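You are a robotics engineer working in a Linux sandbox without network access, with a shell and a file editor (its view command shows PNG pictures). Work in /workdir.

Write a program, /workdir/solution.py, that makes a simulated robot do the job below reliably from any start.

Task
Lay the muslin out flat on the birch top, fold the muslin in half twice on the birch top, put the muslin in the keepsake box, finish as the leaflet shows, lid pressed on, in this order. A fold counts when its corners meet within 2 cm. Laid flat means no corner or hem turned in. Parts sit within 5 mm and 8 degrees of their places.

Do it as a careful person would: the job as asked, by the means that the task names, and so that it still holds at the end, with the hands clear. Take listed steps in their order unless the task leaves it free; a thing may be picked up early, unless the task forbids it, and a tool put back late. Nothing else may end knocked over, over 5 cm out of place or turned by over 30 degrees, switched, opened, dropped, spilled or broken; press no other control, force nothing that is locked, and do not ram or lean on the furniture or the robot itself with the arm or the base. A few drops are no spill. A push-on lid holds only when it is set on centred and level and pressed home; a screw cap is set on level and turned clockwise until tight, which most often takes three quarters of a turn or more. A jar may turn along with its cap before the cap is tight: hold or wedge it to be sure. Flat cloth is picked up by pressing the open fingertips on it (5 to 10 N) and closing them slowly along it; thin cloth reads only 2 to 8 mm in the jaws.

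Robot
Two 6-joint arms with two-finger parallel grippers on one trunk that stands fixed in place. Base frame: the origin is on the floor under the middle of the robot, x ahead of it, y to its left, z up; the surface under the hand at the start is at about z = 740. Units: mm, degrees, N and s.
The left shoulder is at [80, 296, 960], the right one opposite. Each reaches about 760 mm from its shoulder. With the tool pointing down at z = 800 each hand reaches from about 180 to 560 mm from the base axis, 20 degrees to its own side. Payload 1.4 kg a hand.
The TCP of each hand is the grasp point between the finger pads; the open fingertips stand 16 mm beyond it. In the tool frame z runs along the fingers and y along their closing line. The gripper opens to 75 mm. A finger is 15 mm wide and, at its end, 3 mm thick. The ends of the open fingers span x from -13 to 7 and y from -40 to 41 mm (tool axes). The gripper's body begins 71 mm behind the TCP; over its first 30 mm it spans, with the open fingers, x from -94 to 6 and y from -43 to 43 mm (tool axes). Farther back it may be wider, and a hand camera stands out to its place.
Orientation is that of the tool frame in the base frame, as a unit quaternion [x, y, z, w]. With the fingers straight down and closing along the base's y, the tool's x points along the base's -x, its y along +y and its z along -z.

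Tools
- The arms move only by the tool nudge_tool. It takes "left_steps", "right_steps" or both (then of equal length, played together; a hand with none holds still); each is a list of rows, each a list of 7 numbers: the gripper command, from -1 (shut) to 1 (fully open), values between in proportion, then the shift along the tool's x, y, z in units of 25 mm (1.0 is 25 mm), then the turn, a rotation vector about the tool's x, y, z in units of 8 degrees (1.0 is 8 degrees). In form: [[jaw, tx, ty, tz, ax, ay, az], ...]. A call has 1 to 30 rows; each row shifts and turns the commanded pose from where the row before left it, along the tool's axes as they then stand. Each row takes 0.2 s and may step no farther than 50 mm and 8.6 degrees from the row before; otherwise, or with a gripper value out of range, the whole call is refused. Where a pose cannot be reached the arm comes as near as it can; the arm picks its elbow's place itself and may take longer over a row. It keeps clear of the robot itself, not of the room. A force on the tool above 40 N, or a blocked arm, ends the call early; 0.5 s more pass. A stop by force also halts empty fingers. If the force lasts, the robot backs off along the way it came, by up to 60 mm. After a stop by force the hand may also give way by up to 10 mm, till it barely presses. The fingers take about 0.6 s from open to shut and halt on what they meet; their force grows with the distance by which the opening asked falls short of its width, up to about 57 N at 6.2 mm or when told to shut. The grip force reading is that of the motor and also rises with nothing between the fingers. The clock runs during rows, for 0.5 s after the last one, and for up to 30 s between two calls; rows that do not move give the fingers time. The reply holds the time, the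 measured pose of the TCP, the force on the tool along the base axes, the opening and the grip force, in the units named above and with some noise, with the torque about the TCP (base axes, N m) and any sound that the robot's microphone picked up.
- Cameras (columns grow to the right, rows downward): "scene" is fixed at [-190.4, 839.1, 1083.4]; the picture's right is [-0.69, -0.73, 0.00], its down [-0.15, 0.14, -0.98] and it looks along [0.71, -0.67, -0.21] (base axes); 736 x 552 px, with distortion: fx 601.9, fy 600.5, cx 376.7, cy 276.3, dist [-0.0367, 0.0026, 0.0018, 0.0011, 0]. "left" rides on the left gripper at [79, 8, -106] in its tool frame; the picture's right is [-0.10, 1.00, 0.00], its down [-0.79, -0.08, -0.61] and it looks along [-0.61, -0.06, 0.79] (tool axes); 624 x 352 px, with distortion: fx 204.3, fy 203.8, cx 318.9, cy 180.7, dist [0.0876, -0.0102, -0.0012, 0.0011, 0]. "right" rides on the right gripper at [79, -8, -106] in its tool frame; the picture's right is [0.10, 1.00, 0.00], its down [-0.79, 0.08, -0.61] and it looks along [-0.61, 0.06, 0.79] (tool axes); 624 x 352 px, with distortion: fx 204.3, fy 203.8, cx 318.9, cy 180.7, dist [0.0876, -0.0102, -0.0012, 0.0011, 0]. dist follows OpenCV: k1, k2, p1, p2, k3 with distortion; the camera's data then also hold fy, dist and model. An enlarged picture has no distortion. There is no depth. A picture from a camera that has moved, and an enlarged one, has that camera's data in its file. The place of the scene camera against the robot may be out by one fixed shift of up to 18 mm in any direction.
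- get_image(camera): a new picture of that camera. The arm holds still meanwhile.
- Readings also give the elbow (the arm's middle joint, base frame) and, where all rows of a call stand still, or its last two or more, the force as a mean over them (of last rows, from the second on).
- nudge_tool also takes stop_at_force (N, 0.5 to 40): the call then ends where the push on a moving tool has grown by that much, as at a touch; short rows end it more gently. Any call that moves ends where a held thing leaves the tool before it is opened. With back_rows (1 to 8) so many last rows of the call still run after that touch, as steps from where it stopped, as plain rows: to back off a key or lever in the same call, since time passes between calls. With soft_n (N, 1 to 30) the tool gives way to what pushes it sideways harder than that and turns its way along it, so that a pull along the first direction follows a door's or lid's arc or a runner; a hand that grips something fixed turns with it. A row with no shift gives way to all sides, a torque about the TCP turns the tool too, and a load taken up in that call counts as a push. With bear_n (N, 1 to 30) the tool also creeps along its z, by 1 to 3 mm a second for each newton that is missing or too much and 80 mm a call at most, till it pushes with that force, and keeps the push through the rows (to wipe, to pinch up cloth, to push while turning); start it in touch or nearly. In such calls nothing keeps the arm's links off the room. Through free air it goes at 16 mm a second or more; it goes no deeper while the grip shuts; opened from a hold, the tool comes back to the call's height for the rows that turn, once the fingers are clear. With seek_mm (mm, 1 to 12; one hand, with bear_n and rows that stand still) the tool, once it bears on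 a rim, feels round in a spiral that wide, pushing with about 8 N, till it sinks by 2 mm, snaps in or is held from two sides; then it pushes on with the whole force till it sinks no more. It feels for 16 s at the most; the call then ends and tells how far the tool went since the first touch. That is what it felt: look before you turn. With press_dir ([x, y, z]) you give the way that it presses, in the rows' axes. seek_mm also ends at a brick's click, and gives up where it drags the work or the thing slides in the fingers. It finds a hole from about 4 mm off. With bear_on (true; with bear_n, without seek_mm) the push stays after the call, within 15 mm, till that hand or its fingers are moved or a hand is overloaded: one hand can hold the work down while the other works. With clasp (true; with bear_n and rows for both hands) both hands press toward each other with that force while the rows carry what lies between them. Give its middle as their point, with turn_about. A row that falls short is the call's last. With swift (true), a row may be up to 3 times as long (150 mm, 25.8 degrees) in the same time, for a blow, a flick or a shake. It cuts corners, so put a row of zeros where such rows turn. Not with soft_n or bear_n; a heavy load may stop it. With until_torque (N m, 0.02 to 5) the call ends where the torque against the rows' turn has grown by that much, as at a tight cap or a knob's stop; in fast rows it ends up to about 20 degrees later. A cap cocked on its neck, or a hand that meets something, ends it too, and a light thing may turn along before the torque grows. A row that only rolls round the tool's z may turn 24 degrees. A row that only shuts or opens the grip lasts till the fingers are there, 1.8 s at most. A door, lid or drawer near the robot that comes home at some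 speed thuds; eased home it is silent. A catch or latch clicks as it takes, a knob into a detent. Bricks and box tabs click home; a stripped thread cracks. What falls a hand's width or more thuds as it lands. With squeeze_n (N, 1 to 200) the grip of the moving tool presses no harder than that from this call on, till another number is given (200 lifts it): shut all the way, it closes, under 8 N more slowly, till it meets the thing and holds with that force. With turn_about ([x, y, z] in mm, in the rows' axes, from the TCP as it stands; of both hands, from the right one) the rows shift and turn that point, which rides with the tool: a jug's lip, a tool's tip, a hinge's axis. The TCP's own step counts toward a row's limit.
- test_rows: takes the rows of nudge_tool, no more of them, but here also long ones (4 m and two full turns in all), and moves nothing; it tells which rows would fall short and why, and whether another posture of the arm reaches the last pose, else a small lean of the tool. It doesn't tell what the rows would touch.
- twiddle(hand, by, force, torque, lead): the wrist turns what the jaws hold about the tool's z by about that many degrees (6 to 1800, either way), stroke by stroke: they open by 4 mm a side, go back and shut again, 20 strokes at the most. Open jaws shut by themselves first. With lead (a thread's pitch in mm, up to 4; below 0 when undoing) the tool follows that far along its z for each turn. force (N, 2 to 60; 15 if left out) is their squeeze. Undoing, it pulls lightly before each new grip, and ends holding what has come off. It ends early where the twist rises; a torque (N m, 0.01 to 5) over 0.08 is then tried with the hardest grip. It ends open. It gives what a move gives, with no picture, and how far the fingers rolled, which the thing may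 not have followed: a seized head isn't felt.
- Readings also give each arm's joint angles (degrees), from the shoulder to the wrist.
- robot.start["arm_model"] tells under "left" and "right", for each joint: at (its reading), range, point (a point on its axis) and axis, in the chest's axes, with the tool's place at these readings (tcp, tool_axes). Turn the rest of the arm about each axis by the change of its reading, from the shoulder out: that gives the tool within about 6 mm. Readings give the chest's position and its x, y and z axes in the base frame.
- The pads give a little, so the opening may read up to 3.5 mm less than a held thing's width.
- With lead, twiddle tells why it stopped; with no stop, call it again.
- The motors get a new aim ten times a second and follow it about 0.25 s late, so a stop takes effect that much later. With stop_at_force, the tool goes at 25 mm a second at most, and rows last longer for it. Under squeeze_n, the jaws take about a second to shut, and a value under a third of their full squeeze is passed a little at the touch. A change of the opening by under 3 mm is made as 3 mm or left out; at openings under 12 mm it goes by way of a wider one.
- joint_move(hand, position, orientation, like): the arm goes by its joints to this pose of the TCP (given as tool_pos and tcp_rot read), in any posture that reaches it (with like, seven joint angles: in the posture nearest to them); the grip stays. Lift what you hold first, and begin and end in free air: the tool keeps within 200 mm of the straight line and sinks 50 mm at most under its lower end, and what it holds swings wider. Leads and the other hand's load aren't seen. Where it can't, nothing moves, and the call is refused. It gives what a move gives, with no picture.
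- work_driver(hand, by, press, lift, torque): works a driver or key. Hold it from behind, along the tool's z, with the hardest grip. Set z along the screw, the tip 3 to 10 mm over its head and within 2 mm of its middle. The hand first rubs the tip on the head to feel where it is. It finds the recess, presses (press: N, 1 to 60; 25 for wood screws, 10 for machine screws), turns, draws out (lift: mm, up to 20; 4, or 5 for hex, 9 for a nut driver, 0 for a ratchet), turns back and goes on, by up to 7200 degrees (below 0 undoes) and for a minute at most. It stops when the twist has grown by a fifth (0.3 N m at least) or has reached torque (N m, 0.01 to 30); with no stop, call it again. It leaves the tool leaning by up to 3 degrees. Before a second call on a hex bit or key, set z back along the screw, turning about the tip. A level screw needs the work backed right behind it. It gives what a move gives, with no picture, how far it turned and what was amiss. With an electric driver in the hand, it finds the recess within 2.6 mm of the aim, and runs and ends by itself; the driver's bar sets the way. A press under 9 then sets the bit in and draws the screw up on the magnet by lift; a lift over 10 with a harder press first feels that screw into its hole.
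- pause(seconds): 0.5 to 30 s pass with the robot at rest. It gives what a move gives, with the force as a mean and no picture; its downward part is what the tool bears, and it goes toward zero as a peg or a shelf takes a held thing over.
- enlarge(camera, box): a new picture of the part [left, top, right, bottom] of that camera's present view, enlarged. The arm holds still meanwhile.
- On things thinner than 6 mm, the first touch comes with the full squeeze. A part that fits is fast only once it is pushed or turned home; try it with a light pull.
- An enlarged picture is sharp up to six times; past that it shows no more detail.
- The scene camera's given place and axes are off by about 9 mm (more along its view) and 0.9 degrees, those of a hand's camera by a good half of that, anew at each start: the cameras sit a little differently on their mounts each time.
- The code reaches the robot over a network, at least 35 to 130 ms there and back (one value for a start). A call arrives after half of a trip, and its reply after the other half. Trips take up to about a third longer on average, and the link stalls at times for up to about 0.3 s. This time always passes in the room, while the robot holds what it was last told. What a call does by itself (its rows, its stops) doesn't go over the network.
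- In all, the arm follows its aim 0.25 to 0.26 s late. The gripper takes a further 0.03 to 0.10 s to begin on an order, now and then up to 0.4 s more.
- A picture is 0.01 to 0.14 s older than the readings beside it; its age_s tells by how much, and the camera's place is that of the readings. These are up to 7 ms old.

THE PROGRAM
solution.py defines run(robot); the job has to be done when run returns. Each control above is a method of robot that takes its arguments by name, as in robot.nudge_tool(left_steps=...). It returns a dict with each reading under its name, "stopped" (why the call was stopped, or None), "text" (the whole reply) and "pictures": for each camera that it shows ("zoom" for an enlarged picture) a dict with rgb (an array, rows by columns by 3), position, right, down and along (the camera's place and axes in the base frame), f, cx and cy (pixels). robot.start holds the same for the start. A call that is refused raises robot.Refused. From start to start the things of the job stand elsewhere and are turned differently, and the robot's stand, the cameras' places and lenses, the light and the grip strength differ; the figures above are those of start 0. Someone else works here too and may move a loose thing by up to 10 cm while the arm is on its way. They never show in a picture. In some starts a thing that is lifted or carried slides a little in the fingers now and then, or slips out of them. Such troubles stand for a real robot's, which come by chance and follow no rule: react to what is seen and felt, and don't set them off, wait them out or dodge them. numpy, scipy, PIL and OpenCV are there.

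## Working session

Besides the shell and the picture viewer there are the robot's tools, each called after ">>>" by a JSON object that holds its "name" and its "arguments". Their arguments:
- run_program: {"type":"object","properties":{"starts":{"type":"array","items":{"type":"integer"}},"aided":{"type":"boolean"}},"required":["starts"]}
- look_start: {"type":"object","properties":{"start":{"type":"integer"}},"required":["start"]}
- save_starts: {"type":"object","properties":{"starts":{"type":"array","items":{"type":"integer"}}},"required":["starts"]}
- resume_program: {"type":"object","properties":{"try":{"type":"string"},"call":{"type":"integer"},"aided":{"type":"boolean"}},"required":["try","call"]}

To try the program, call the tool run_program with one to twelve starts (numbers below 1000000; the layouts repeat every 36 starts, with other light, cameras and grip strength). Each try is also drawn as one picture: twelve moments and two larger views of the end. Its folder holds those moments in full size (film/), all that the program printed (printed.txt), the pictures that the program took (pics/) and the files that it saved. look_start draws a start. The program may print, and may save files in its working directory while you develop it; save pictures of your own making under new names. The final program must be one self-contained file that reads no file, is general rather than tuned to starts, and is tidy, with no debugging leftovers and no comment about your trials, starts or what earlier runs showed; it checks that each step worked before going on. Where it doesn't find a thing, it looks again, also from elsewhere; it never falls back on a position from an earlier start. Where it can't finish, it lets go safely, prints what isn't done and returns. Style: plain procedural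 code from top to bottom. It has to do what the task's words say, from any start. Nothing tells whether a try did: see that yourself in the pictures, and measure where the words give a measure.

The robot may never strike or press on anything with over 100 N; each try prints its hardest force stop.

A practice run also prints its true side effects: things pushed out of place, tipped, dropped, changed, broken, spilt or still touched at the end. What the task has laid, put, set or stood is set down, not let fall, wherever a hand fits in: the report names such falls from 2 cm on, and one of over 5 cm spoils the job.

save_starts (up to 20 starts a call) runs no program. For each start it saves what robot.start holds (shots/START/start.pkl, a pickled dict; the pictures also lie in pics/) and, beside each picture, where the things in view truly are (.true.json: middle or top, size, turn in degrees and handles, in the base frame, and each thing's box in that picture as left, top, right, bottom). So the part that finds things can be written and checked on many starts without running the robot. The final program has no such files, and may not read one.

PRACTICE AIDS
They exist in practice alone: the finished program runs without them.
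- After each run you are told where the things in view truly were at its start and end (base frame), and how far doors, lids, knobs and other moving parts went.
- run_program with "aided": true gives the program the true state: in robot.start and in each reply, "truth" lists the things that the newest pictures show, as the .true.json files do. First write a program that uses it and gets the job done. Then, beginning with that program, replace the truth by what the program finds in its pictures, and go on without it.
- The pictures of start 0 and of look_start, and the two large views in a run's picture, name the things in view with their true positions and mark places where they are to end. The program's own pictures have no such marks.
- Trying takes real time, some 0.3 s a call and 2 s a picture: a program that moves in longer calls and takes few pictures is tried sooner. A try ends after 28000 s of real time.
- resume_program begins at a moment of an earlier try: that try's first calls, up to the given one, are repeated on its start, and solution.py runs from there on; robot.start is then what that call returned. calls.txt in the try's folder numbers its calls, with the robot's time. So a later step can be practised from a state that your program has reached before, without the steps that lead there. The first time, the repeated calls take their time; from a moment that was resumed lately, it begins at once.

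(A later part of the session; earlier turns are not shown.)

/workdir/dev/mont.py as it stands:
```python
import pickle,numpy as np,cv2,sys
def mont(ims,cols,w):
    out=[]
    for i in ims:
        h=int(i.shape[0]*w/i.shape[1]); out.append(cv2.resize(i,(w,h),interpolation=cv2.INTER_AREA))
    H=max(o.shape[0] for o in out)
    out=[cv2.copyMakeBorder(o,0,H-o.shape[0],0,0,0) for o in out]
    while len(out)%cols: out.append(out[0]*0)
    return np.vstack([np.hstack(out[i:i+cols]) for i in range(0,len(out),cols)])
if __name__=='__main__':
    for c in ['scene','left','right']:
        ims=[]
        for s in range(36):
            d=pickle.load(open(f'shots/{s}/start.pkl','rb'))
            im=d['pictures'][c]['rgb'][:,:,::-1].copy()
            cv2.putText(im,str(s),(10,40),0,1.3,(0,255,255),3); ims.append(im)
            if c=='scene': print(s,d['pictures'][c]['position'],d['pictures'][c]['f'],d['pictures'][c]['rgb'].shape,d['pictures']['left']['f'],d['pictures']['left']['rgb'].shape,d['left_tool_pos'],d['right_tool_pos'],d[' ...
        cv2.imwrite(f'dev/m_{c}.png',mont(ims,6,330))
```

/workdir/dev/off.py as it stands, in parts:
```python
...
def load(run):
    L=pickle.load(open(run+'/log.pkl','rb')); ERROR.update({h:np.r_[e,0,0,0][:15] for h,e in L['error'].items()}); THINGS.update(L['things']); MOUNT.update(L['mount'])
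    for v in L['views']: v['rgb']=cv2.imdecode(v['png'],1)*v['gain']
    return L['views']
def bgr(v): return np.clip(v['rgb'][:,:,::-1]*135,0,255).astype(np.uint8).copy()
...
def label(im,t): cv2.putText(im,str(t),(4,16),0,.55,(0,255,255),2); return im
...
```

```bash
cd /workdir
python3 dev/st3.py 125 | cut -c1-1500; for s in 1 10 5; do echo == $s; grep -E "STATE|UNCURL|pinch|dragged|FLAT" runs/125_start$s/out.txt | cut -c1-150 | sed 's/np.float64//g' | grep -E "STATE|UNCURL|dragged|FLAT|False" | head -70; done
```

```text
0 (27) !S 0:.21 L 1:.75 L 2:.92 g[-3,1,4,1] L 3:.96 g[8,2,2,1] 4:.99 g[3,2,-0,2] FLAT F 5:.49 g[1,3,2,3] once [  4 272 271 274 273   8.] watch [  4 276 268 275 267  12.] watch [ 4 15 72 15 71 84.] f twice [ 4 15 72 15 71 84.] watch [ 4 13 73 14 73 86.] took [ 3 13 74 14 74 87.] hung [ 8 37 67 35 63 36.] laid [10 48 54 40 46 16.] F stowed [10 49 56 41 47 16.] !?
1 (27) 0:.26 L 1:.57 L 2:.82 L 3:.94 g[11,8,3,36] 4:.95 g[7,3,3,34] L 5:.8 L 6:.84 g[2,6,1,28] 7:.85 g[1,9,1,27] L 8:.9 g[-5,27,12,12] 9:.92 g[-6,19,12,12] x l 10:.9 g[-3,19,11,4] L 11:.79 L 12:.83 g[9,4,12,14] 13:.85 g[17,5,12,16] L 14:.83 g[8,1,6,17] 15:.94 g[0,9,6,16] L 16:.94 g[2,20,5,11] 17:.96 g[-1,15,4,11] L 18:.96 g[9,8,1,24] !R 19:.97 g[2,3,2,24] L 20:.91 g[-0,27,10,6] 21:.93 g[1,13,10,6] L 22:.81 L 23:.87 g[4,8,12,16] 24:.88 g[2,15,12,13]
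2 (0) 0:.22 L 1:.82 L 2:.96 g[17,10,5,7] !R !R 3:.97 g[19,4,3,7] x l 4:.97 g[20,4,8,11] L 5:.97 g[3,7,18,6] 6:.98 g[1,7,18,5] L 7:.99 g[12,12,2,2] 8:.99 g[5,3,1,3] FLAT F 9:.51 g[3,4,3,6] once [272 275   7   8 270 273.] watch [275 279   6   8 271 274.] watch [8 9 9 6 3 9.] f twice [8 9 9 6 3 9.] watch [ 8  8 11  6  4 10.] took [ 6  7 12  6  7 10.] hung [11 11 17  1 23 24.] laid [24 25 15  5 28 31.] F stowed [23 23 16  7 29 32.] !S
3 (0) 0:.23 x l 1:.24 L 2:.61 L 3:.8 L 4:.96 g[6,10,3,6] 5:.97 g[4,4,2,5] FLAT F 6:.51 g[2,3,1,4] once [269 274   5   5 264 269.] watch [271 277   5   5 266 272.] watch [273 279   6   6 268 273.] watch [272 277   6   5 266 271.] watch [15 10  9  5  9  6.] f twice [15 10  9  5  9  6.] watch [15 10 12  5  7  6.] watch [15 10 12  5  7  6.] took [15 10 14  5  8  8.] hung [16 16 25  3 28 27.] laid [15 68 29 55 32 57.] F stowed [14 70 32 58 32 57.] !?
5 (27) 0:.21 x l 1:.22 x L 2:.23 L 3:.58 !R L 4:.67 x l 5:.65 L 6:.68 7:.59 L 8:.38 L 9:.73 !S L 10:.79 !R !R !R L 11:.93 g[15,4,3,11] !R !R 12:.95 g[5,-0,3,12] L 13:.97 g[5,5,8,1] 14:.96 g[5,5,6,4] FLAT F 15:.5 g[4,3,8,2] once [272 275   7   5 269 272.] watch [270 273   6   5 269 272.] watch [17 14 13  4  9 10.] f twice [17 14 13  4  9 10.] watch [13 13  6  4 11 10.] took [16 17 10  4 12 11.] hung [49 50 36  8 25 21.] laid [52 47 32  9 28 20.] F stowed [54 47 32  7 26 19.] 16:.15 L 17:.37 !F L 18:.3 L 19:.42 L 20:.82 L 21:.72
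6 (0) 0:.27 L 1:.64 L 2:.82 L 3:.97 g[5,0,4,4] 4:.97 g[8,-0,5,4] L 5:.96 g[4,2,5,2] 6:.97 g[7,-0,5,2] FLAT F 7:.52 g[3,3,4,7] once [268 271   2   7 267 270.] watch [269 272   1   7 268 271.] watch [270 273   3   7 269 272.] watch [271 273   3   6 271 273.] watch [15  8  8  7  7  2.] f twice [15  8  8  7  7  2.] watch [7 2 8 6 4 6.] watch [ 8  5  9  7  7 11.] took [7 2 7 6 4 8.] hung [17 26  7  9 19 27.] laid [13 30 15 18 28 45.] F stowed [13 31 14 19 27 45.] !?
8 (27) 0:.22 L 1:.64 L 2:.94 g[3,9,6,8] 3:.96 g[2,11,6,6] L 4:.96 g[7,11,3,5] 5:.96 g[4,9,2,5] L 6:.98 g[3,1,3,6] FLAT F 7:.5 g[3,2,4,3] once [269 273   1   8 269 273.] watch [272 277   2   9 270 276.] watch [270 275   2   9 269 274.] watch [270 274   2   9 270 274.] watch [10 12  7  6  6 10.] f twice [10 12  7  6  6 10.] watch [ 9 11  9  6  7 12.] watch [ 9 12  9  6  7 11.] watch [ 9 12 11  6  8 13.] watch [ 9 12 12  6  9 14.] took [ 7 11 14  7 14 20.] hung [20 19 23  8 42 42.] laid [13 16  9  9 16 14.] F stowed [13 16  8  8 16 14.]
10 (0) 0:.2 x l 1:.21 x L 2:.21 L 3:.46 L 4:.89 g[9,8,10,-0] 5:.92 g[6,8,11,-1] L 6:.93 g[13,-1,5,4] 7:.97 g[13,4,2,4] L 8:.96 g[-1,3,15,3] L 9:.98 g[17,4,-2,2] 10:.98 g[19,3,0,3] L 11:.95 g[1,1,16,2] L 12:.98 g[16,2,1,1] 13:.98 g[20,1,3,3] L 14:.96 g[5,5,17,1] 15:.95 g[5,3,18,2] L 16:.98 g[17,3,3,3] 17:.98 g[19,2,4,5] L 18:.96 g[3,9,17,0] 19:.97 g[2,8,19,1] L 20:.94 g[17,1,-1,4] 21:.96 g[19,-0,5,-1] L 22:.95 g[1,7,17,-0] 23:.96 g[0,1,17,0] L 24:.94 g[17,3,0,-0] 25:.94 g[18,2,2,0] L 26:.95 g[-0,1,18,1]
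15 (27) !F 0:.24 x l 1:.25 L 2:.74 !R L 3:.86 g[13,-9,12,7] !R !R !R 4:.94 g[19,2,6,5] L 5:.97 g[8,4,13,4] 6:.97 g[8,3,13,5] L 7:.95 g[10,8,3,4] !F 8:.98 g[8,6,3,3] FLAT F 9:.51 g[5,6,1,7] once [269 269   9   6 260 260.] watch [270 271   9   8 261 262.] watch [271 272   9   7 262 263.] watch [ 7  4 14  6 10 11.] f twice [ 7  4 14  6 10 11.] watch [ 6  4 14  6 11 12.] watch [ 6  3 14  5 11 12.] took [ 6  4 14  4 14 14.] hung [15 27 18 13 30 39.] laid [ 6 50 15 44 12 43.] F stowed [ 6 51 13 45 12 45.] !S !R !R !R !R !F
21 (0) 0:.24 L 1:.62 L 2:.65 L 3:.75 !R !R !R L 4:.83 x l 5:.84 x L 6:.82 x l 7:.8 x L 8:.81 x l 9:.83 x L 10:.84 x l 11:.84 !R !R L 12:.85 g[-2,6,15,25] 13:.88 g[10,7,18,21] L 14:.83 x l 15:.79 x L 16:.79 x l 17:.8 x L 18:.82 x l 19:.81 x L 20:.8 L 21:.97 g[2,1,9,19] L 22:.92 g[23,6,2,4] !R !R 23:.92 g[22,10,3,3] L 24:.99 g[4,2,4,25] L 25:.82 x l 26:.81 27:.77 L 28:.97 g[8,4,2,17]
33 (0) 0:.27 L 1:.56 L 2:.59 3:.59 L 4:.51 x L 5:.48 g[21,9,1,11] L 6:.7 L 7:.97 g[9,5,4,1] 8:.97 g[11,8,3,1] L 9:.97 g[7,7,2,3] 10:.97 g[10,5,2,3] L 11:.97 g[6,4,2,5] 12:.97 g[7,6,2,5] FLAT F 13:.5 g[4,2,4,18] once [ 13 286 261 276 251  28.] 14:.5 g[5,2,3,19] L 15:.47 g[9,1,9,8] L 16:.35 L 17:.43 g[18,3,5,10] L 18:.82 L 19:.93 g[-0,13,2,5] 20:.95 g[-4,5,2,5] FLAT F 21:.5 g[5,3,8,5] once [ 26 283 272 277 269  28.] watch [ 32 260 249 273 265  29.] !R !R watch [28 26 34  3 31 29.] f twice [28 26 34  3 31 29.] watch [27 25 33  3 31 29.] took [24 22 33  4 31 29.] hung [27 39 56 13 38 28.] laid [30 42 63 18 46 33.] F stowed [31 43 62 19 45 31.] !R
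35 (27) 0:.2 x l 1:.23 L 2:.72 L 3:.98 g[4,12,2,0] 4:.99 g[1,6,2,-1] FLAT F 5:.52 g[1,2,5,1] once [275 278   3   6 273 276.] watch [277 280   3   7 275 278.] watch [274 277   7   6 275 277.] watch [11 11  2  4 12 13.] f twice [11 11  2  4 12 13.] watch [ 9  9  5  5 11 12.] watch [ 9  8  5  4 11 11.] took [ 6  5  6  4  9 10.] hung [35 23 14 16 23 15.] laid [42 33 16 16 29 24.] F stowed [40 30 11 18 32 25.] !S !?
== 1
[185 t247]    STATE 3:22,8,15(11) 0:1,9,1(8) 2:3,-2,6(3) 1:28,39,0(36)
[198 t259]    UNCURL left 3 open 0.6 ends z 1.5 corner in 0 up 4
[217 t280]    UNCURL right 0 open 0.0 ends z 0.7 corner in -6 up -1
[221 t286]    STATE 3:6,5,9(7) 0:-3,5,1(3) 2:0,0,6(3) 1:26,34,1(34)
[269 t370]    STATE 3:5,2,13(2) 0:35,22,5(6) 2:-1,-1,7(1) 1:15,20,5(28)
[282 t382]    UNCURL right 0 open 1.5 ends z 3.8 corner in 9 up 1
[292 t396]    STATE 3:3,2,13(1) 0:30,12,7(9) 2:-2,-1,7(1) 1:16,20,5(27)
[315 t438]    STATE 2:-8,1,9(-5) 1:18,25,11(27) 3:13,0,1(12) 0:38,20,1(12)
[328 t450]    UNCURL right 1 open 1.5 ends z 1.3 corner in -0 up -0
[338 t464]    STATE 2:-9,0,9(-6) 1:17,14,1(19) 3:12,-1,1(12) 0:37,18,1(12)
[351 t482]   pinch False [(45.3, 0.0), (45.0, 0.1)] (array([544., 176., 757.]), -100, 8) (array([492., -51., 757.]), 76, 8)
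[354 t484]    STATE 2:-8,3,10(-3) 1:17,15,1(19) 3:7,4,1(11) 0:27,15,1(4)
[402 t574]    STATE 2:10,1,8(9) 1:27,45,13(4) 3:9,6,1(12) 0:35,21,1(14)
[415 t586]    UNCURL left 2 open 0.0 ends z 0.7 corner in 5 up 2
[419 t591]    STATE 2:19,5,1(17) 1:27,46,11(5) 3:9,4,1(12) 0:33,23,1(16)
[443 t633]    STATE 3:6,10,10(8) 0:32,11,4(1) 2:7,1,12(6) 1:16,18,9(17)
[456 t646]    UNCURL left 3 open 0.0 ends z 1.8 corner in -2 up -2
[460 t651]    STATE 3:-2,2,9(0) 0:6,6,4(9) 2:5,2,12(6) 1:11,22,9(16)
[483 t698]    STATE 2:-2,4,12(2) 1:13,21,7(20) 3:1,2,1(5) 0:4,5,1(11)
[496 t711]    UNCURL right 1 open 0.0 ends z 1.1 corner in 2 up -1
[500 t717]    STATE 2:-6,4,12(-1) 1:12,14,1(15) 3:0,1,1(4) 0:2,4,1(11)
[524 t760]    STATE 3:10,12,13(9) 0:7,3,15(8) 2:0,-2,6(1) 1:22,24,1(24)
[537 t773]    UNCURL left 3 open 0.9 ends z 1.4 corner in 1 up 8
[557 t794]    UNCURL right 0 open 0.0 ends z 3.0 corner in -7 up -2
[561 t800]    STATE 3:2,2,5(2) 0:1,1,9(3) 2:0,-1,6(2) 1:21,25,1(24)
[583 t841]    STATE 2:-9,6,2(-0) 1:28,25,22(27) 3:8,1,4(10) 0:32,13,1(6)
[596 t854]    UNCURL right 1 open 1.8 ends z 4.0 corner in -2 up 16
[606 t867]    STATE 2:-7,8,2(1) 1:10,6,1(13) 3:8,3,4(10) 0:31,12,2(6)
[655 t948]    STATE 2:3,3,10(4) 1:31,16,6(8) 3:10,5,1(12) 0:32,21,1(16)
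[668 t960]    UNCURL right 1 open 2.1 ends z 2.5 corner in 1 up -2
[678 t975]    STATE 2:-1,2,11(2) 1:32,18,5(15) 3:8,6,1(12) 0:33,17,1(13)
== 10
[133 t159]   pinch False [(45.6, 0.0), (44.8, 0.0)] (array([475., 126., 757.]), -70, 26) (array([507.,  14., 755.]), 106, 44)
[148 t176]   pinch False [(44.8, 0.0), (44.8, 0.1)] (array([476., 144., 756.]), -75, 32) (array([505.,   7., 756.]), 101, 32)
[203 t255]    STATE 0:3,4,1(9) 1:10,0,15(8) 3:8,6,10(10) 2:-5,1,3(-0)
[217 t267]    UNCURL left 0 open 0.0 ends z 2.2 corner in -0 up -1
[231 t281]    UNCURL right 1 open 1.5 ends z 4.8 corner in 1 up 10
[241 t294]    STATE 0:4,2,1(6) 1:8,0,10(8) 3:8,5,10(11) 2:-8,1,3(-1)
[264 t336]    STATE 3:-2,18,4(13) 2:-12,11,2(-1) 0:3,2,7(5) 1:0,-1,1(4)
[277 t348]    UNCURL left 3 open 1.5 ends z 1.6 corner in 1 up 4
[287 t362]    STATE 3:6,14,8(13) 2:-5,6,1(4) 0:0,1,7(2) 1:-2,-1,1(4)
[310 t402]    STATE 0:-2,-2,6(-1) 1:2,-2,14(3) 3:9,10,9(15) 2:1,6,9(3)
[332 t443]    STATE 3:5,17,2(17) 2:-2,2,1(4) 0:-2,-2,7(-2) 1:0,-2,1(2)
[346 t456]    UNCURL left 3 open 0.0 ends z 1.5 corner in -0 up -1
[350 t462]    STATE 3:11,15,1(19) 2:-3,2,1(3) 0:-2,-2,7(0) 1:-4,1,1(3)
[373 t500]    STATE 0:-1,0,14(1) 1:3,-2,13(1) 3:10,13,14(16) 2:3,2,9(2)
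[395 t536]    STATE 3:6,15,1(16) 2:-2,1,1(2) 0:1,-2,1(1) 1:0,-2,2(1)
[408 t548]    UNCURL left 3 open 0.0 ends z 1.3 corner in -2 up -1
[412 t554]    STATE 3:14,13,1(20) 2:-4,1,1(1) 0:-1,-2,1(3) 1:-2,0,2(3)
[436 t595]    STATE 0:3,2,14(5) 1:8,0,13(5) 3:11,12,15(17) 2:1,1,9(1)
[449 t607]    UNCURL left 0 open 1.1 ends z 1.3 corner in 2 up 2
[470 t629]    UNCURL right 1 open 0.0 ends z 0.6 corner in 28 up 12
[474 t635]    STATE 0:5,1,11(5) 1:6,0,13(3) 3:12,13,16(18) 2:-1,1,8(2)
[498 t672]    STATE 3:6,16,1(17) 2:-1,1,1(3) 0:2,1,5(3) 1:1,0,1(3)
[511 t684]    UNCURL left 3 open 1.5 ends z 2.1 corner in -8 up -1
[521 t698]    STATE 3:11,14,1(19) 2:-3,1,1(2) 0:2,0,4(4) 1:0,2,1(5)
[545 t736]    STATE 0:2,4,13(3) 1:12,2,13(9) 3:11,14,14(17) 2:0,1,7(0)
[559 t749]    UNCURL right 1 open 1.5 ends z 2.4 corner in 1 up 12
[568 t762]    STATE 0:0,4,12(2) 1:10,0,13(8) 3:11,15,14(19) 2:0,-1,7(1)
[592 t799]    STATE 3:6,15,1(17) 2:-2,-1,1(1) 0:-6,3,2(-1) 1:16,1,1(4)
[605 t812]    UNCURL left 3 open 1.1 ends z 1.6 corner in -1 up -2
[615 t826]    STATE 3:12,16,1(19) 2:-4,-1,1(-0) 0:0,3,1(5) 1:6,2,1(-1)
[637 t866]    STATE 0:-1,3,13(1) 1:2,3,11(7) 3:13,17,13(17) 2:-2,0,7(-0)
[651 t879]    UNCURL right 1 open 0.0 ends z 2.0 corner in -21 up 7
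[655 t885]    STATE 0:-2,4,13(0) 1:0,-1,10(1) 3:13,17,13(17) 2:-1,0,7(0)
[679 t922]    STATE 3:6,16,1(17) 2:-1,1,1(3) 0:-2,0,3(0) 1:12,-1,1(-0)
[692 t934]    UNCURL left 3 open 0.0 ends z 1.2 corner in 2 up -1
[696 t940]    STATE 3:12,13,1(18) 2:-1,0,1(2) 0:-3,2,2(2) 1:10,1,1(0)
[719 t976]    STATE 0:-3,4,14(-0) 1:-2,2,9(1) 3:13,15,14(18) 2:1,2,7(1)
== 5
[129 t155]   pinch False [(44.7, 0.2), (45.3, 0.1)] (array([509.,  16., 756.]), -70, 32) (array([ 554., -104.,  756.]), 91, 32)
[145 t173]   pinch False [(45.3, 0.0), (44.7, 0.0)] (array([503.,  34., 756.]), -83, 32) (array([ 527., -121.,  757.]), 93, 14)
[214 t279]   pinch False [(44.7, 0.2), (44.7, 0.0)] (array([488., 144., 757.]), -81, 8) (array([523., -75., 757.]), 95, 8)
[261 t337]    dragged -25 8 -80 [-1.2 -0.4  0.8] [ 0.3 -0.4 -0.1] slopes [-0.  -0.1 -0.1  0.2  0.5  0.5  0.8  0.2  0.4  0.1  0.1 -0. ] F [(24, 7), (24
[369 t482]    STATE 3:11,15,20(15) 2:-4,2,16(4) 0:6,2,1(3) 1:19,1,17(11)
[382 t494]    UNCURL left 3 open 1.5 ends z 3.4 corner in -2 up 16
[402 t515]    UNCURL right 2 open 0.0 ends z 0.5 corner in -1 up -1
[406 t521]    STATE 3:0,3,5(5) 2:-8,1,12(-0) 0:5,-1,1(3) 1:18,1,17(12)
[430 t562]    STATE 0:0,1,12(5) 1:0,0,1(5) 3:4,0,1(8) 2:-4,4,1(1)
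[443 t574]    UNCURL left 0 open 1.2 ends z 3.4 corner in -1 up 4
[463 t595]    UNCURL right 1 open 0.0 ends z 2.5 corner in -2 up -2
[467 t601]    STATE 0:2,2,11(5) 1:-3,1,1(5) 3:3,-2,1(6) 2:-3,1,3(4)
[467 t601] FLAT
[516 t678]    dragged -75 8 15 [-2.6  1.1  0.2] [ 0.1  0.4 -0.1] slopes [ 0.1  0.1  0.1  0.1  0.4  0.1  0.1  0.1 -0.1  0.1  0.2  0.  -0.   0.1 -0.1 -0
[572 t740]    dragged -65 8 0 [-0.6  1.   1.4] [0.1 0.  0.6] slopes [ 0.2  0.1 -0.4  0.4  1.   0.1 -0.  -0.2 -0.1] F [(18, 15), (15, 12), (13, 10), (1
```

```bash
cd /workdir; grep -n "laid" runs/125_start5/out.txt | head; awk '/ laid/{f=1} f' runs/125_start5/out.txt | head -14 | cut -c1-260; echo; awk '/ laid/{f=1} f' runs/125_start15/out.txt | cut -c1-330 | head -70
```

```text
150:[599 t772] laid muslin (612,513,26) (563,522,10) (570,520,5) (590,520,4) 0.2 795.0 {}
151:[599 t772] MEET laid [52. 47. 32.  9. 28. 20.]
152:[601 t772]    laid at [-33.7  22.3  35. ]
[599 t772] laid muslin (612,513,26) (563,522,10) (570,520,5) (590,520,4) 0.2 795.0 {}
[599 t772] MEET laid [52. 47. 32.  9. 28. 20.]
[601 t772]    laid at [-33.7  22.3  35. ]
[604 t775]   stow_muslin -> True [np.float64(14.443831994147828)]
[608 t782]   stowed -> False
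[608 t782] in muslin (613,514,26) (564,523,5) (571,521,5) (590,520,4) 0.22 787.0 {}
[608 t782] MEET stowed [54. 47. 32.  7. 26. 19.]
[608 t782] MARK stowed
[608 t782] ERR stowed [[29, -5, 16], [-21, 3, -5], [-14, 1, -5], [5, 1, -6]]
[626 t804]   pinch True [(2.1, 50.1), (75.0, 0.0)] (array([516., 423., 757.]), -34, 24)
[638 t826]   retrieve_muslin -> None []
[641 t830] look 16 muslin (428,117,1) (373,70,1) (407,63,0) (413,63,3) 0.15 796.0 {}
[641 t830] MARK look16
[641 t830]    area 0.14 size [141.1  98.8] tips [([397, 18], 0.9), ([428, 115], 1.6), ([293, 99], 1.9)]

[489 t608] laid muslin (560,633,5) (558,627,5) (527,596,5) (555,626,17) 0.2 784.0 {}
[489 t608] MEET laid [ 6. 50. 15. 44. 12. 43.]
[491 t608]    laid at [-29.   25.1  28.3]
[494 t612]   stow_muslin -> True [np.float64(20.70973473755394)]
[498 t618]   stowed -> True
[498 t618] in muslin (561,634,5) (559,628,5) (527,596,5) (555,629,16) 0.21 778.0 {}
[498 t618] MEET stowed [ 6. 51. 13. 45. 12. 45.]
[498 t618] MARK stowed
[498 t618] ERR stowed [[10, 12, -3], [8, 6, -3], [-23, -26, -3], [4, 7, 8]]
[502 t622]   recognise box True 0.69 ([109, 116], [114, 122], 0.13) err [0.3 4.2 0.2] yaw -0.4 tilt 0/0
[524 t646]   recognise box True 0.89 ([122, 119], [122, 121], -0.08) err [-4.2  2.7  0.1] yaw 0.1 tilt 0/0
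[529 t652]   recognise tray True 0.96 ([168, 165], [168, 168], 0.06) err [-2.   0.4 -2.3] yaw -0.1 tilt 0/0
[529 t652]    plan right tray (array([ 522. , -230. ,  766.7]), array([-4.,  0.,  0.]), (49.3, 75)) err [-2.   0.4 -2.3] yaw -0.1 tilt 0/0 ([168, 165], [168, 168], 0.06)
[531 t654]    plan right tray (array([ 522. , -232.1,  766. ]), array([-4.,  0.,  0.]), (49.3, 75)) err [-2.  -1.7 -3. ] yaw -0.4 tilt 1/0 ([168, 165, 161], [168, 168, 164], 0.07)
[542 t664]   take right tray True 49.9 [-7.1 -0.2 22.7]
[546 t668]   set_down -> False ['right', 'tray']
[551 t675]   recognise tray True 0.97 ([168, 164], [168, 167], 0.04) err [-2.6 -0.1 -2.8] yaw 0.4 tilt 0/0
[551 t675]    plan right tray (array([ 512.4, -228.3,  766.2]), array([-6.,  0.,  0.]), (49.3, 75)) err [-2.6 -0.1 -2.8] yaw 0.4 tilt 0/0 ([168, 164], [168, 167], 0.04)
[553 t677]    plan right tray (array([ 512.5, -230.1,  765.8]), array([-6.,  0.,  0.]), (49.3, 75)) err [-2.5 -1.9 -3.2] yaw 0.0 tilt 1/0 ([168, 164, 161], [168, 167, 163], 0.06)
[565 t688]   take right tray True 49.9 [-7.   0.2 20.7]
[582 t705]   set_down -> True ['right', 'tray']
[587 t711]   recognise box True 0.9 ([134, 121], [135, 124], -0.06) err [-3.7  3.   0.1] yaw 0.1 tilt 0/0
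[591 t716]   recognise tray True 0.97 ([164, 166], [165, 168], 0.11) err [-1.1  1.2  1.7] yaw 0.3 tilt 0/0
[591 t716]    plan left tray (array([314.9,   3.2, 764.7]), array([0., 0., 0.]), (49.3, 75)) err [-1.1  1.2  1.7] yaw 0.3 tilt 0/0 ([164, 166], [165, 168], 0.11)
[593 t718]    plan left tray (array([314.2,   2.5, 763.3]), array([0., 0., 0.]), (49.3, 75)) err [-1.8  0.6  0.3] yaw 0.3 tilt 1/0 ([163, 166, 161], [164, 168, 163], 0.25)
[605 t728]   take left tray True 49.9 [-9.3 -1.3 22.3]
[607 t729]     held True ([143], [145], 0.07) [-8.   0.4 21.8]
[613 t736]     held True ([128], [131], 0.04) [-7.9  0.3 21.6]
[613 t736]    off [-3.4 -1.5 43.6] [-0.2  1.1  0. ] box ([21], [21], -0.06) [322.3 321.3 740. ]
[616 t738]     held True ([130], [136], 0.06) [-7.8  0.4 21.6]
[616 t738]    off [-1.3 -0.9 47.9] [-0.   0.2  0. ] box ([22], [22], -0.07) [322.3 321.8 739.9]
[619 t740]     held True ([135], [137], 0.08) [-7.9  0.6 21.8]
[619 t740]    off [ 3.3  1.2 49.1] [ 0.1 -0.8  0.2] box ([21], [22], -0.09) [322.3 321.4 739.8]
[622 t741]     held True ([132], [141], 0.07) [-7.9  0.4 22.1]
[622 t741]    off [ 0.9  1.4 49.2] [-0.  -0.3 -0. ] box ([21], [21], -0.15) [322.3 320.8 739.5]
[636 t752]   !! nudge_tool ['stopped in row 1 (left hand): the held thing left the tool; the commanded pose is now the measured one'] ['lower', 'move', '<genexpr>', 'send', 'send'] ('left', array([  3.7,  30.8, 115.8,  29.7,   9. ,   7.5]), array([ -2.6,  27.7,   0. , 110.8,  36.1,  91.6,  -6.7]))
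[636 t753]    lowered 7.494385028860961 [-1.   4.6  7.4]
[637 t753]     truth tray [70. -2. -5.] 87.0 10 [744.0, 797.0] box [326.0, 308.0, 775.0] -93.0
[641 t758]   pack -> False ['tray']
[645 t762]    seated? ([97, 100], [198, 188], -0.45) (array([-1.3, -0. , -8.2]), array([6.7, 2.1, 1.9]))
[645 t762]     PACKED tray [70. -2. -5.] 87.0 10 [744.0, 797.0] box [326.0, 308.0, 775.0] -93.0
[650 t767]   recognise tray True 0.84 ([243, 219], [265, 254], -0.3) err [-7.   1.1  6. ] yaw 0.0 tilt 9/10
[650 t767]    plan left tray (array([380.9, 307.9, 789. ]), array([-3.,  0.,  0.]), (49.3, 75)) err [-7.   1.1  6. ] yaw 0.0 tilt 9/10 ([243, 219], [265, 254], -0.3)
[652 t769]    plan left tray (array([379.2, 305.2, 787.5]), array([-3.,  5., -0.]), (49.3, 75)) err [-7.2 -1.8  4.5] yaw 0.1 tilt 10/10 ([241, 220, 181], [266, 248, 236], 0.16)
[667 t783]   take left tray False 75.1 [-7.6 -1.8 22.6]
[672 t788]   recognise tray True 0.85 ([198, 219], [222, 237], 0.13) err [-3.4 15.2  4.3] yaw 0.8 tilt 12/9
[672 t788]    plan left tray (array([377.2, 307.7, 787.3]), array([-5.,  5.,  0.]), (49.3, 75)) err [-3.4 15.2  4.3] yaw 0.8 tilt 12/9 ([198, 219], [222, 237], 0.13)
[674 t790]    plan left tray (array([378.4, 309.1, 783.6]), array([-6., 10., -0.]), (49.3, 75)) err [-0.9 16.5  0.8] yaw 0.1 tilt 10/9 ([211, 219, 169], [222, 226, 182], 0.23)
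[697 t810]   take left tray False 75.1 [-2.1 -9.6 21.6]
[699 t811]   !! nudge_tool ['right hand out of reach, approached as far as the arm can: row 14 (row 14: the arm would meet the other arm; short by 35.0 mm and 4.0 degrees)'] ['look', 'move', '<genexpr>', 'send', 'send'] ('right', array([68.7, 54.2, 56.8, 30.1, 16.1, 21.1]), array([ 66.6,  46.7,   0. ,  67.4,  29.1, 105. ,  23.3]
[702 t815]   !! nudge_tool ['right hand out of reach, approached as far as the arm can: row 2 (row 2: the arm would meet the other arm; short by 14.0 mm and 7.0 degrees)'] ['look', 'move', '<genexpr>', 'send', 'send'] ('right', array([65.5, 50.3, 64.5, 23.8,  8. , 10.5]), array([ 66.2,  47.1,   0. ,  67.2,  27.3, 103.1,  18.1]))
[704 t817]   recognise tray True 0.67 ([72, 70], [135, 136], -0.31) err [ 0.2 29.9  7.4] yaw -8.7 tilt 7/10
[704 t817]    plan right tray None err [ 0.2 29.9  7.4] yaw -8.7 tilt 7/10 ([72, 70], [135, 136], -0.31)
[704 t817]   take right tray False 74.8 [-2.1 -9.6 21.6]
[709 t825]   recognise tray True 0.86 ([223, 202], [235, 215], -0.01) err [-2.3 17.6 -0.5] yaw 0.2 tilt 12/10
[709 t825]    plan left tray (array([385. , 327.8, 782.3]), array([-3., 10.,  0.]), (49.3, 75)) err [-2.3 17.6 -0.5] yaw 0.2 tilt 12/10 ([223, 202], [235, 215], -0.01)
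[711 t827]    plan left tray (array([385.5, 326.8, 781.6]), array([-3., 15.,  0.]), (49.3, 75)) err [-0.4 16.6 -0.9] yaw 0.1 tilt 11/10 ([213, 204, 174], [226, 213, 186], 0.22)
[737 t850]   take left tray False 75.1 [ 0.6 -7.  21. ]
[742 t855]   recognise tray True 0.66 ([151, 145], [243, 249], -0.19) err [-9.  -2.   4.2] yaw 2.2 tilt 17/9
[742 t855]    plan left tray (array([386.5, 329.9, 786.8]), array([ 4., 15., -0.]), (49.3, 75)) err [-9.  -2.   4.2] yaw 2.2 tilt 17/9 ([151, 145], [243, 249], -0.19)
[744 t858]    plan left tray (array([387.3, 331.9, 784.4]), array([ 2., 20.,  0.]), (49.3, 75)) err [-7.  -0.2  2.3] yaw -0.2 tilt 11/9 ([200, 218, 171], [247, 244, 223], -0.17)
[760 t872]   take left tray False 74.5 [-3.8 -2.3 25.4]
[762 t873]   !! nudge_tool ['right hand out of reach, approached as far as the arm can: row 14 (row 14: the arm would meet the other arm; short by 15.0 mm and 2.0 degrees)'] ['look', 'move', '<genexpr>', 'send', 'send'] ('right', array([68.5, 64.6, 36.6, 39.8, 15.9, 20.9]), array([ 65.9,  48.8,   0. ,  61.6,  34.1, 104.4,  24.1]
[765 t877]   !! nudge_tool ['right hand out of reach, approached as far as the arm can: row 1 (row 1: the arm would meet the other arm; short by 17.0 mm and 5.0 degrees)'] ['look', 'move', '<genexpr>', 'send', 'send'] ('right', array([65.5, 58.6, 48.7, 31.3,  8. , 10.4]), array([ 65.8,  48.9,   0. ,  61.5,  33.4, 104.1,  22.2]))
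[767 t879]   recognise tray True 0.61 ([109, 113], [126, 131], 0.01) err [-3.6 28.5  7.6] yaw -9.7 tilt 4/10
[767 t879]    plan right tray None err [-3.6 28.5  7.6] yaw -9.7 tilt 4/10 ([109, 113], [126, 131], 0.01)
[767 t879]   take right tray False 74.8 [-3.8 -2.3 25.4]
[772 t886]   recognise tray True 0.64 ([219, 202], [233, 214], -0.06) err [-3.8 17.6  0.8] yaw 0.4 tilt 12/10
[772 t886]    plan left tray (array([389.8, 354.3, 782.9]), array([ 4., 20.,  0.]), (49.3, 75)) err [-3.8 17.6  0.8] yaw 0.4 tilt 12/10 ([219, 202], [233, 214], -0.06)
[774 t889]    plan left tray (array([391.5, 357.4, 781.9]), array([ 1., 20., -7.]), (49.3, 75)) err [-1.9 18.6 -0. ] yaw 0.1 tilt 10/10 ([201, 204, 176], [227, 216, 191], 0.22)
```

```bash
cd /workdir/dev; cat off.py vl3.py vs.py | head -120
```

```text
import sys,pickle,json,glob; sys.path.insert(0,'/workdir/dev')
import sol
from sol import *
from mont import mont
np.set_printoptions(precision=1,suppress=True,linewidth=220)
def truth(s):
    T={}
    for c in ['scene','left','right']:
        for t in json.load(open(f'/workdir/shots/{s%36}/pics/000_{c}.true.json'))['things']: T.setdefault(t['name'],t)
    return T
def load(run):
    L=pickle.load(open(run+'/log.pkl','rb')); ERROR.update({h:np.r_[e,0,0,0][:15] for h,e in L['error'].items()}); THINGS.update(L['things']); MOUNT.update(L['mount'])
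    for v in L['views']: v['rgb']=cv2.imdecode(v['png'],1)*v['gain']
    return L['views']
def bgr(v): return np.clip(v['rgb'][:,:,::-1]*135,0,255).astype(np.uint8).copy()
def top(v,mid=(440,50),size=(400,400),z=743,step=1):
    u=project(v,ground(mid,size,z,step)).astype(np.float32); return cv2.remap(bgr(v),u[...,0],u[...,1],cv2.INTER_LINEAR)[::-1,::-1].copy()
def label(im,t): cv2.putText(im,str(t),(4,16),0,.55,(0,255,255),2); return im
def runs(n): return sorted(glob.glob(f'/workdir/runs/{int(n):03d}_start*'),key=lambda r:int(r.split('start')[-1]))
def sno(r): return int(r.split('start')[-1])
def load10(r):
    V=load(r); e,t=pickle.load(open(r+'/cal.pkl','rb')); ERROR.update(e); THINGS.update(t); return V
from off import *
# vl3.py RUN s:a:b,s:a:b N   sequence of looks, with the pinch places
import re
ims=[]; N=int(sys.argv[3])
for sk in sys.argv[2].split(','):
    s,A,B=map(int,sk.split(':')); r=f'../runs/{int(sys.argv[1]):03d}_start{s}'; V=load(r); O=[v for v in V if 'see_muslin' in v['tag']]
    STATE.update(pickle.load(open(r+'/log.pkl','rb'))['state']); mid=lane(170); P={}; n=-1
    for l in open(r+'/out.txt'):
        if ' look ' in l and 'muslin' in l: n=int(l.split('look ')[1].split()[0])
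        if '  pinch ' in l: P[n]=('True' in l,[[float(x) for x in m] for m in re.findall(r'array\(\[ *(-?[\d.]+), *(-?[\d.]+), *[\d.]+\]\), (-?\d+)',l)])
    for k in range(A,min(B,len(O)//2)):
        m=O[2*k+1]['truth']['muslin']; a,b=(top(v,mid,(480,480),743) for v in O[2*k:2*k+2])
        im=np.where(((a.max(2)>70)&((np.arange(481)[None]<240)|(b.max(2)<70)))[...,None],a,b).copy(); im=np.clip((im.astype(float)-40)*1.3,0,255).astype(np.uint8)
        px=lambda p:(int(240-(p[1]-mid[1])),int(240-(p[0]-mid[0])))
        for j,c in enumerate(m['own_corners']): cv2.circle(im,px(c),4,(0,0,255),-1); cv2.putText(im,f'{j}',px(c),0,1,(0,0,255),2)
        ok,ps=P.get(k,(0,[]))
        for x,y,w in ps: cv2.line(im,px(np.array([x,y,0])+19*heading(w+90)),px(np.array([x,y,0])-19*heading(w+90)),(255,0,0) if ok else (255,0,255),4)
        cv2.putText(im,f"{s}.{k} {m.get('lies_open')}",(4,470),0,1.2,(0,255,255),3); ims.append(im)
cv2.imwrite("a.png",mont(ims,N,1380//N))
from off import *
# vs.py RUN : top views of the strip after fold 1 with true corners
ims=[]
for r in runs(sys.argv[1]):
    V=load(r); O=[v for v in V if 'see_muslin' in v['tag']]
    a,b=O[-2:]; m=b['truth']['muslin']
    if not .4<m['lies_open']<.56: continue
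    mid=np.array(m['centre']); A,B=(top(v,mid,(190,330),744,.75) for v in (a,b))
    im=np.where((np.arange(A.shape[1])[None]<A.shape[1]//2)[...,None],A,B).copy()
    for j,c in enumerate(m['own_corners']):
        p=(int(im.shape[1]/2-(c[1]-mid[1])/.75),int(im.shape[0]/2-(c[0]-mid[0])/.75)); cv2.circle(im,p,2,(0,0,255),-1); cv2.putText(im,f'{j}:{c[2]-740:.0f}',(p[0]+3,p[1]+12*(j%2)),0,.4,(0,0,255),1)
    ims.append(label(im,sno(r)))
cv2.imwrite('a.png',mont(ims,3,450))
```

```bash
cd /workdir/dev; cat > t72.py <<'EOF'
from off import *
ims=[]
V=load('../runs/125_start15')
for v in V:
    if v['call'] in (622,621,637,636,643,645,650,652,672,674): ims.append(label(bgr(v),v['call']))
V=load('../runs/125_start5')
for v in V:
    if 'stowed' in v['tag']: ims.append(label(bgr(v),v['call']))
print(len(ims))
cv2.imwrite('a.png',mont(ims,3,520))
EOF
python3 t72.py
```

```text
10
```

View /workdir/dev/a.png

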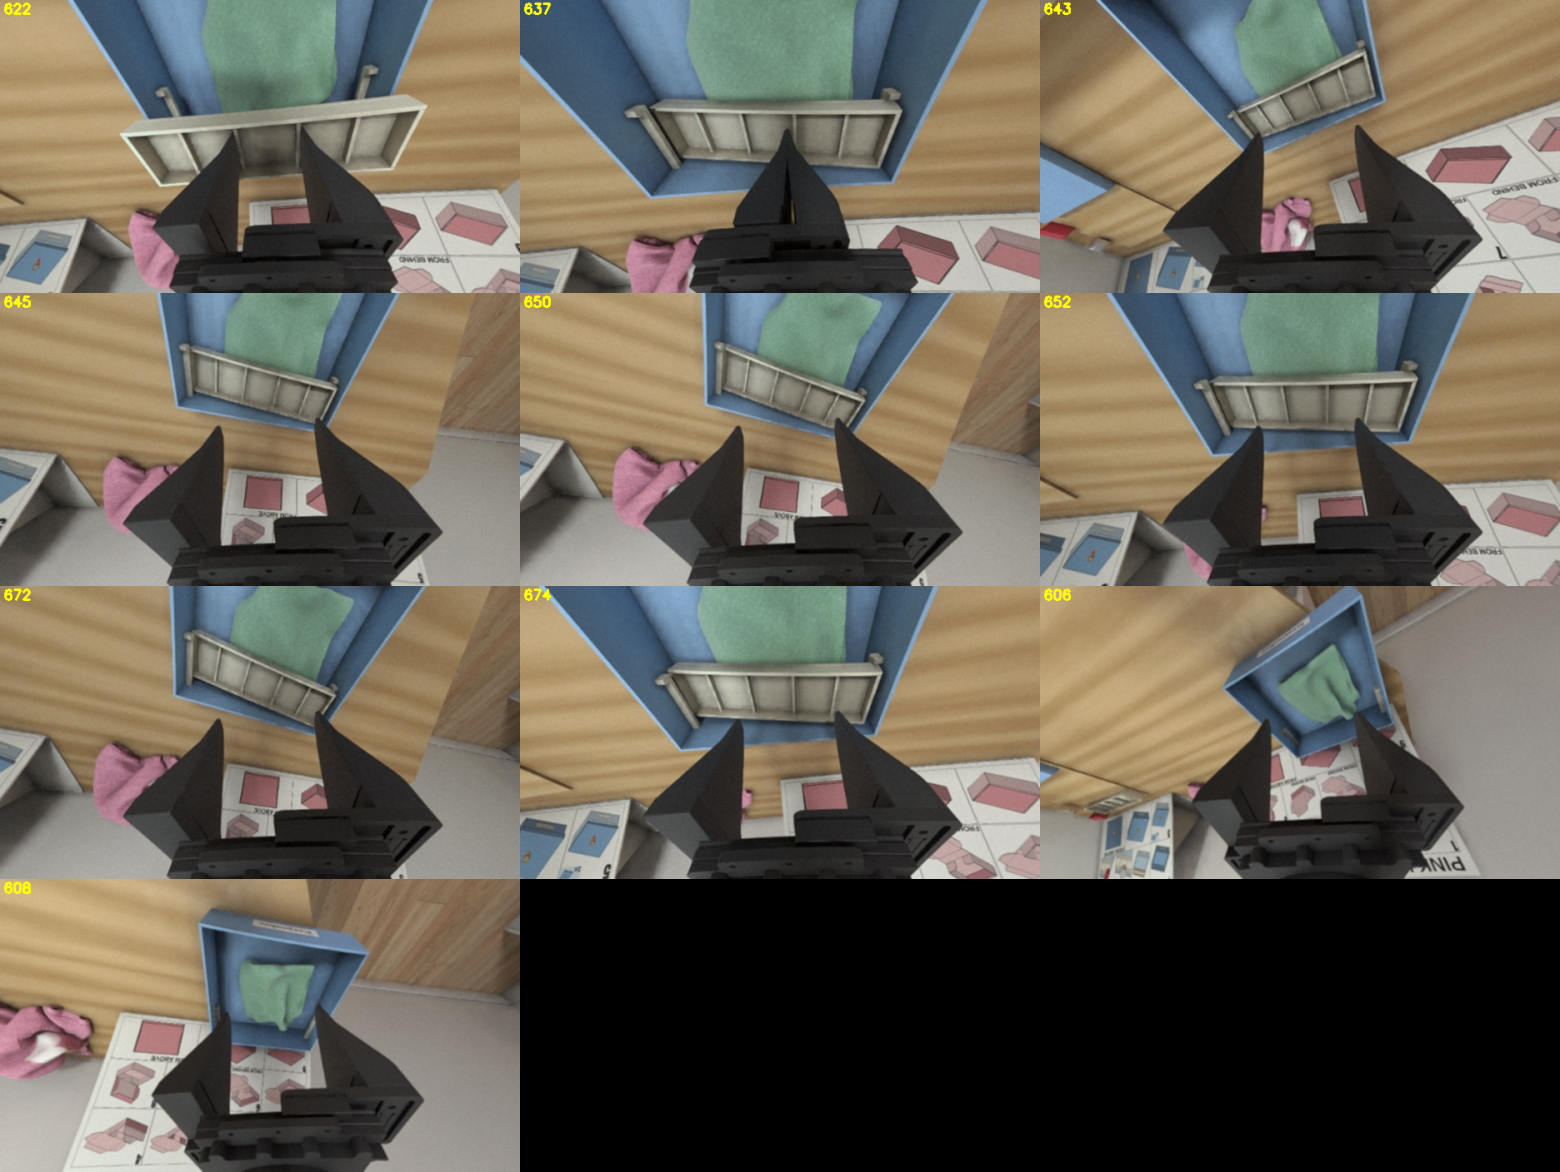

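```bash
cd /workdir/dev; grep -E "STATE|fold hangs|hands|look 1[23] |look 2[01] |pinch" ../runs/125_start33/out.txt | sed -n '12,40p' | cut -c1-220; python3 vl3.py 125 33:12:15,33:19:22 3; cp a.png b.png; cat > t73.py <<'EOF'
from off import *
ims=[]
V=load('../runs/125_start0')
for v in V:
    if 'fold_again' in v['tag'] or 'take_overhang' in v['tag']: ims.append(label(bgr(v),v['call']))
cv2.imwrite('a.png',mont(ims[:16],4,400))
EOF
python3 t73.py; grep -E "took|mid |down |ends|off" ../runs/125_start0/out.txt | head -12 | cut -c1-300
```

```text
[372 t490]   pinch True [(1.9, 50.6), (1.6, 50.2)] (array([275., 226., 757.]), -86, 8) (array([281.,  -2., 757.]), 90, 8)
[384 t507]    STATE 0:0,5,7(6) 3:2,4,1(4) 1:1,-2,11(2) 2:2,1,2(5)
[415 t539] look 12 muslin (275,245,1) (538,246,11) (547,-26,2) (280,-20,1) 0.97 754.0 {}
[415 t539]    STATE 0:4,4,1(7) 3:5,3,1(6) 1:0,-4,11(2) 2:1,2,2(5)
[425 t558]   pinch True [(1.9, 50.9), (1.9, 51.3)] (array([405., 229., 757.]), -87, 8) (array([411.,  -9., 757.]), 89, 8)
[427 t562] fold hangs muslin (487,246,27) (507,235,33) (488,-40,52) (486,-17,27) 0.11 900.0 {}
[427 t562]    hands [489.7 229.5 886.6] [490.6  -8.9 883.3] [ 0.5 -0.1 -0.9]
[433 t570] look 13 muslin (426,247,6) (422,237,13) (406,-38,3) (419,-14,10) 0.5 754.0 {}
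[446 t582]   pinch True [(2.6, 50.6), (2.2, 50.8)] (array([300., 231., 757.]), -89, 8) (array([296.,  -4., 757.]), 87, 8)
[469 t618]   pinch True [(3.8, 15.9), (2.6, 11.6)] (array([366., 233., 757.]), -91, 8) (array([357., -17., 757.]), 85, 8)
[493 t647]   pinch True [(2.6, 51.0), (1.9, 51.2)] (array([341., 231., 757.]), -86, 8) (array([349.,  -5., 757.]), 90, 8)
[517 t684]   pinch True [(2.2, 7.6), (2.2, 7.2)] (array([360., 225., 757.]), -85, 8) (array([372.,  -6., 757.]), 91, 8)
[540 t720]   pinch True [(2.2, 12.8), (2.2, 5.4)] (array([482., 245., 757.]), -89, 8) (array([480.,   9., 757.]), 87, 14)
[552 t737]    STATE 0:-2,1,15(-0) 3:27,21,21(13) 1:2,-2,7(2) 2:2,1,5(5)
[576 t764] look 20 muslin (277,243,15) (535,226,7) (523,-49,6) (257,-26,13) 0.95 757.0 {}
[576 t764]    STATE 0:-7,1,15(-4) 3:2,3,13(5) 1:0,-1,7(2) 2:1,0,6(5)
[586 t782]   pinch True [(1.9, 8.4), (1.9, 51.4)] (array([408., 218., 757.]), -92, 8) (array([391., -22., 757.]), 84, 8)
[588 t786] fold hangs muslin (476,248,25) (494,243,36) (494,-33,29) (466,-22,31) 0.14 898.0 {}
[588 t786]    hands [490.1 229.  887.5] [490.9  -9.8 884.7] [ 0.5 -0.1 -0.9]
[594 t793] look 21 muslin (397,252,1) (422,248,8) (427,-29,7) (401,-20,1) 0.5 756.0 {}
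[65 t79]   set_down -> False ['right', 'lid']
[107 t117]   set_down -> True ['right', 'lid']
[195 t237]    area 0.96 size [266.2 281.3] gaps [-3.  1.  4.  1.] off
[219 t279]    area 0.99 size [271.2 274.5] gaps [8. 2. 2. 1.] off
[232 t291]    UNCURL left 3 open 0.0 ends z 1.0 corner in -4 up -1
[236 t296]    area 1.00 size [271.5 278.8] gaps [ 3.  2. -0.  2.] off
[255 t323]    area 0.51 size [136.7 282. ] gaps [1. 3. 2. 3.] off
[256 t326]    off [ -70.  -325.9   26.7] [136.7 282. ]
[288 t373]    off [-0.2  1.1  4.4] [135.2 275.6]
[306 t387]    took 2.8 [0.1 1.5 6.4] (65, np.float64(22.325966002264604), 10, -50)
[306 t387] took muslin (429,314,2) (430,316,4) (325,570,14) (321,558,-13) 0.48 764.0 {}
[307 t391] mid muslin (429,314,2) (430,317,4) (407,344,81) (361,422,58) 0.27 835.0 {}
```

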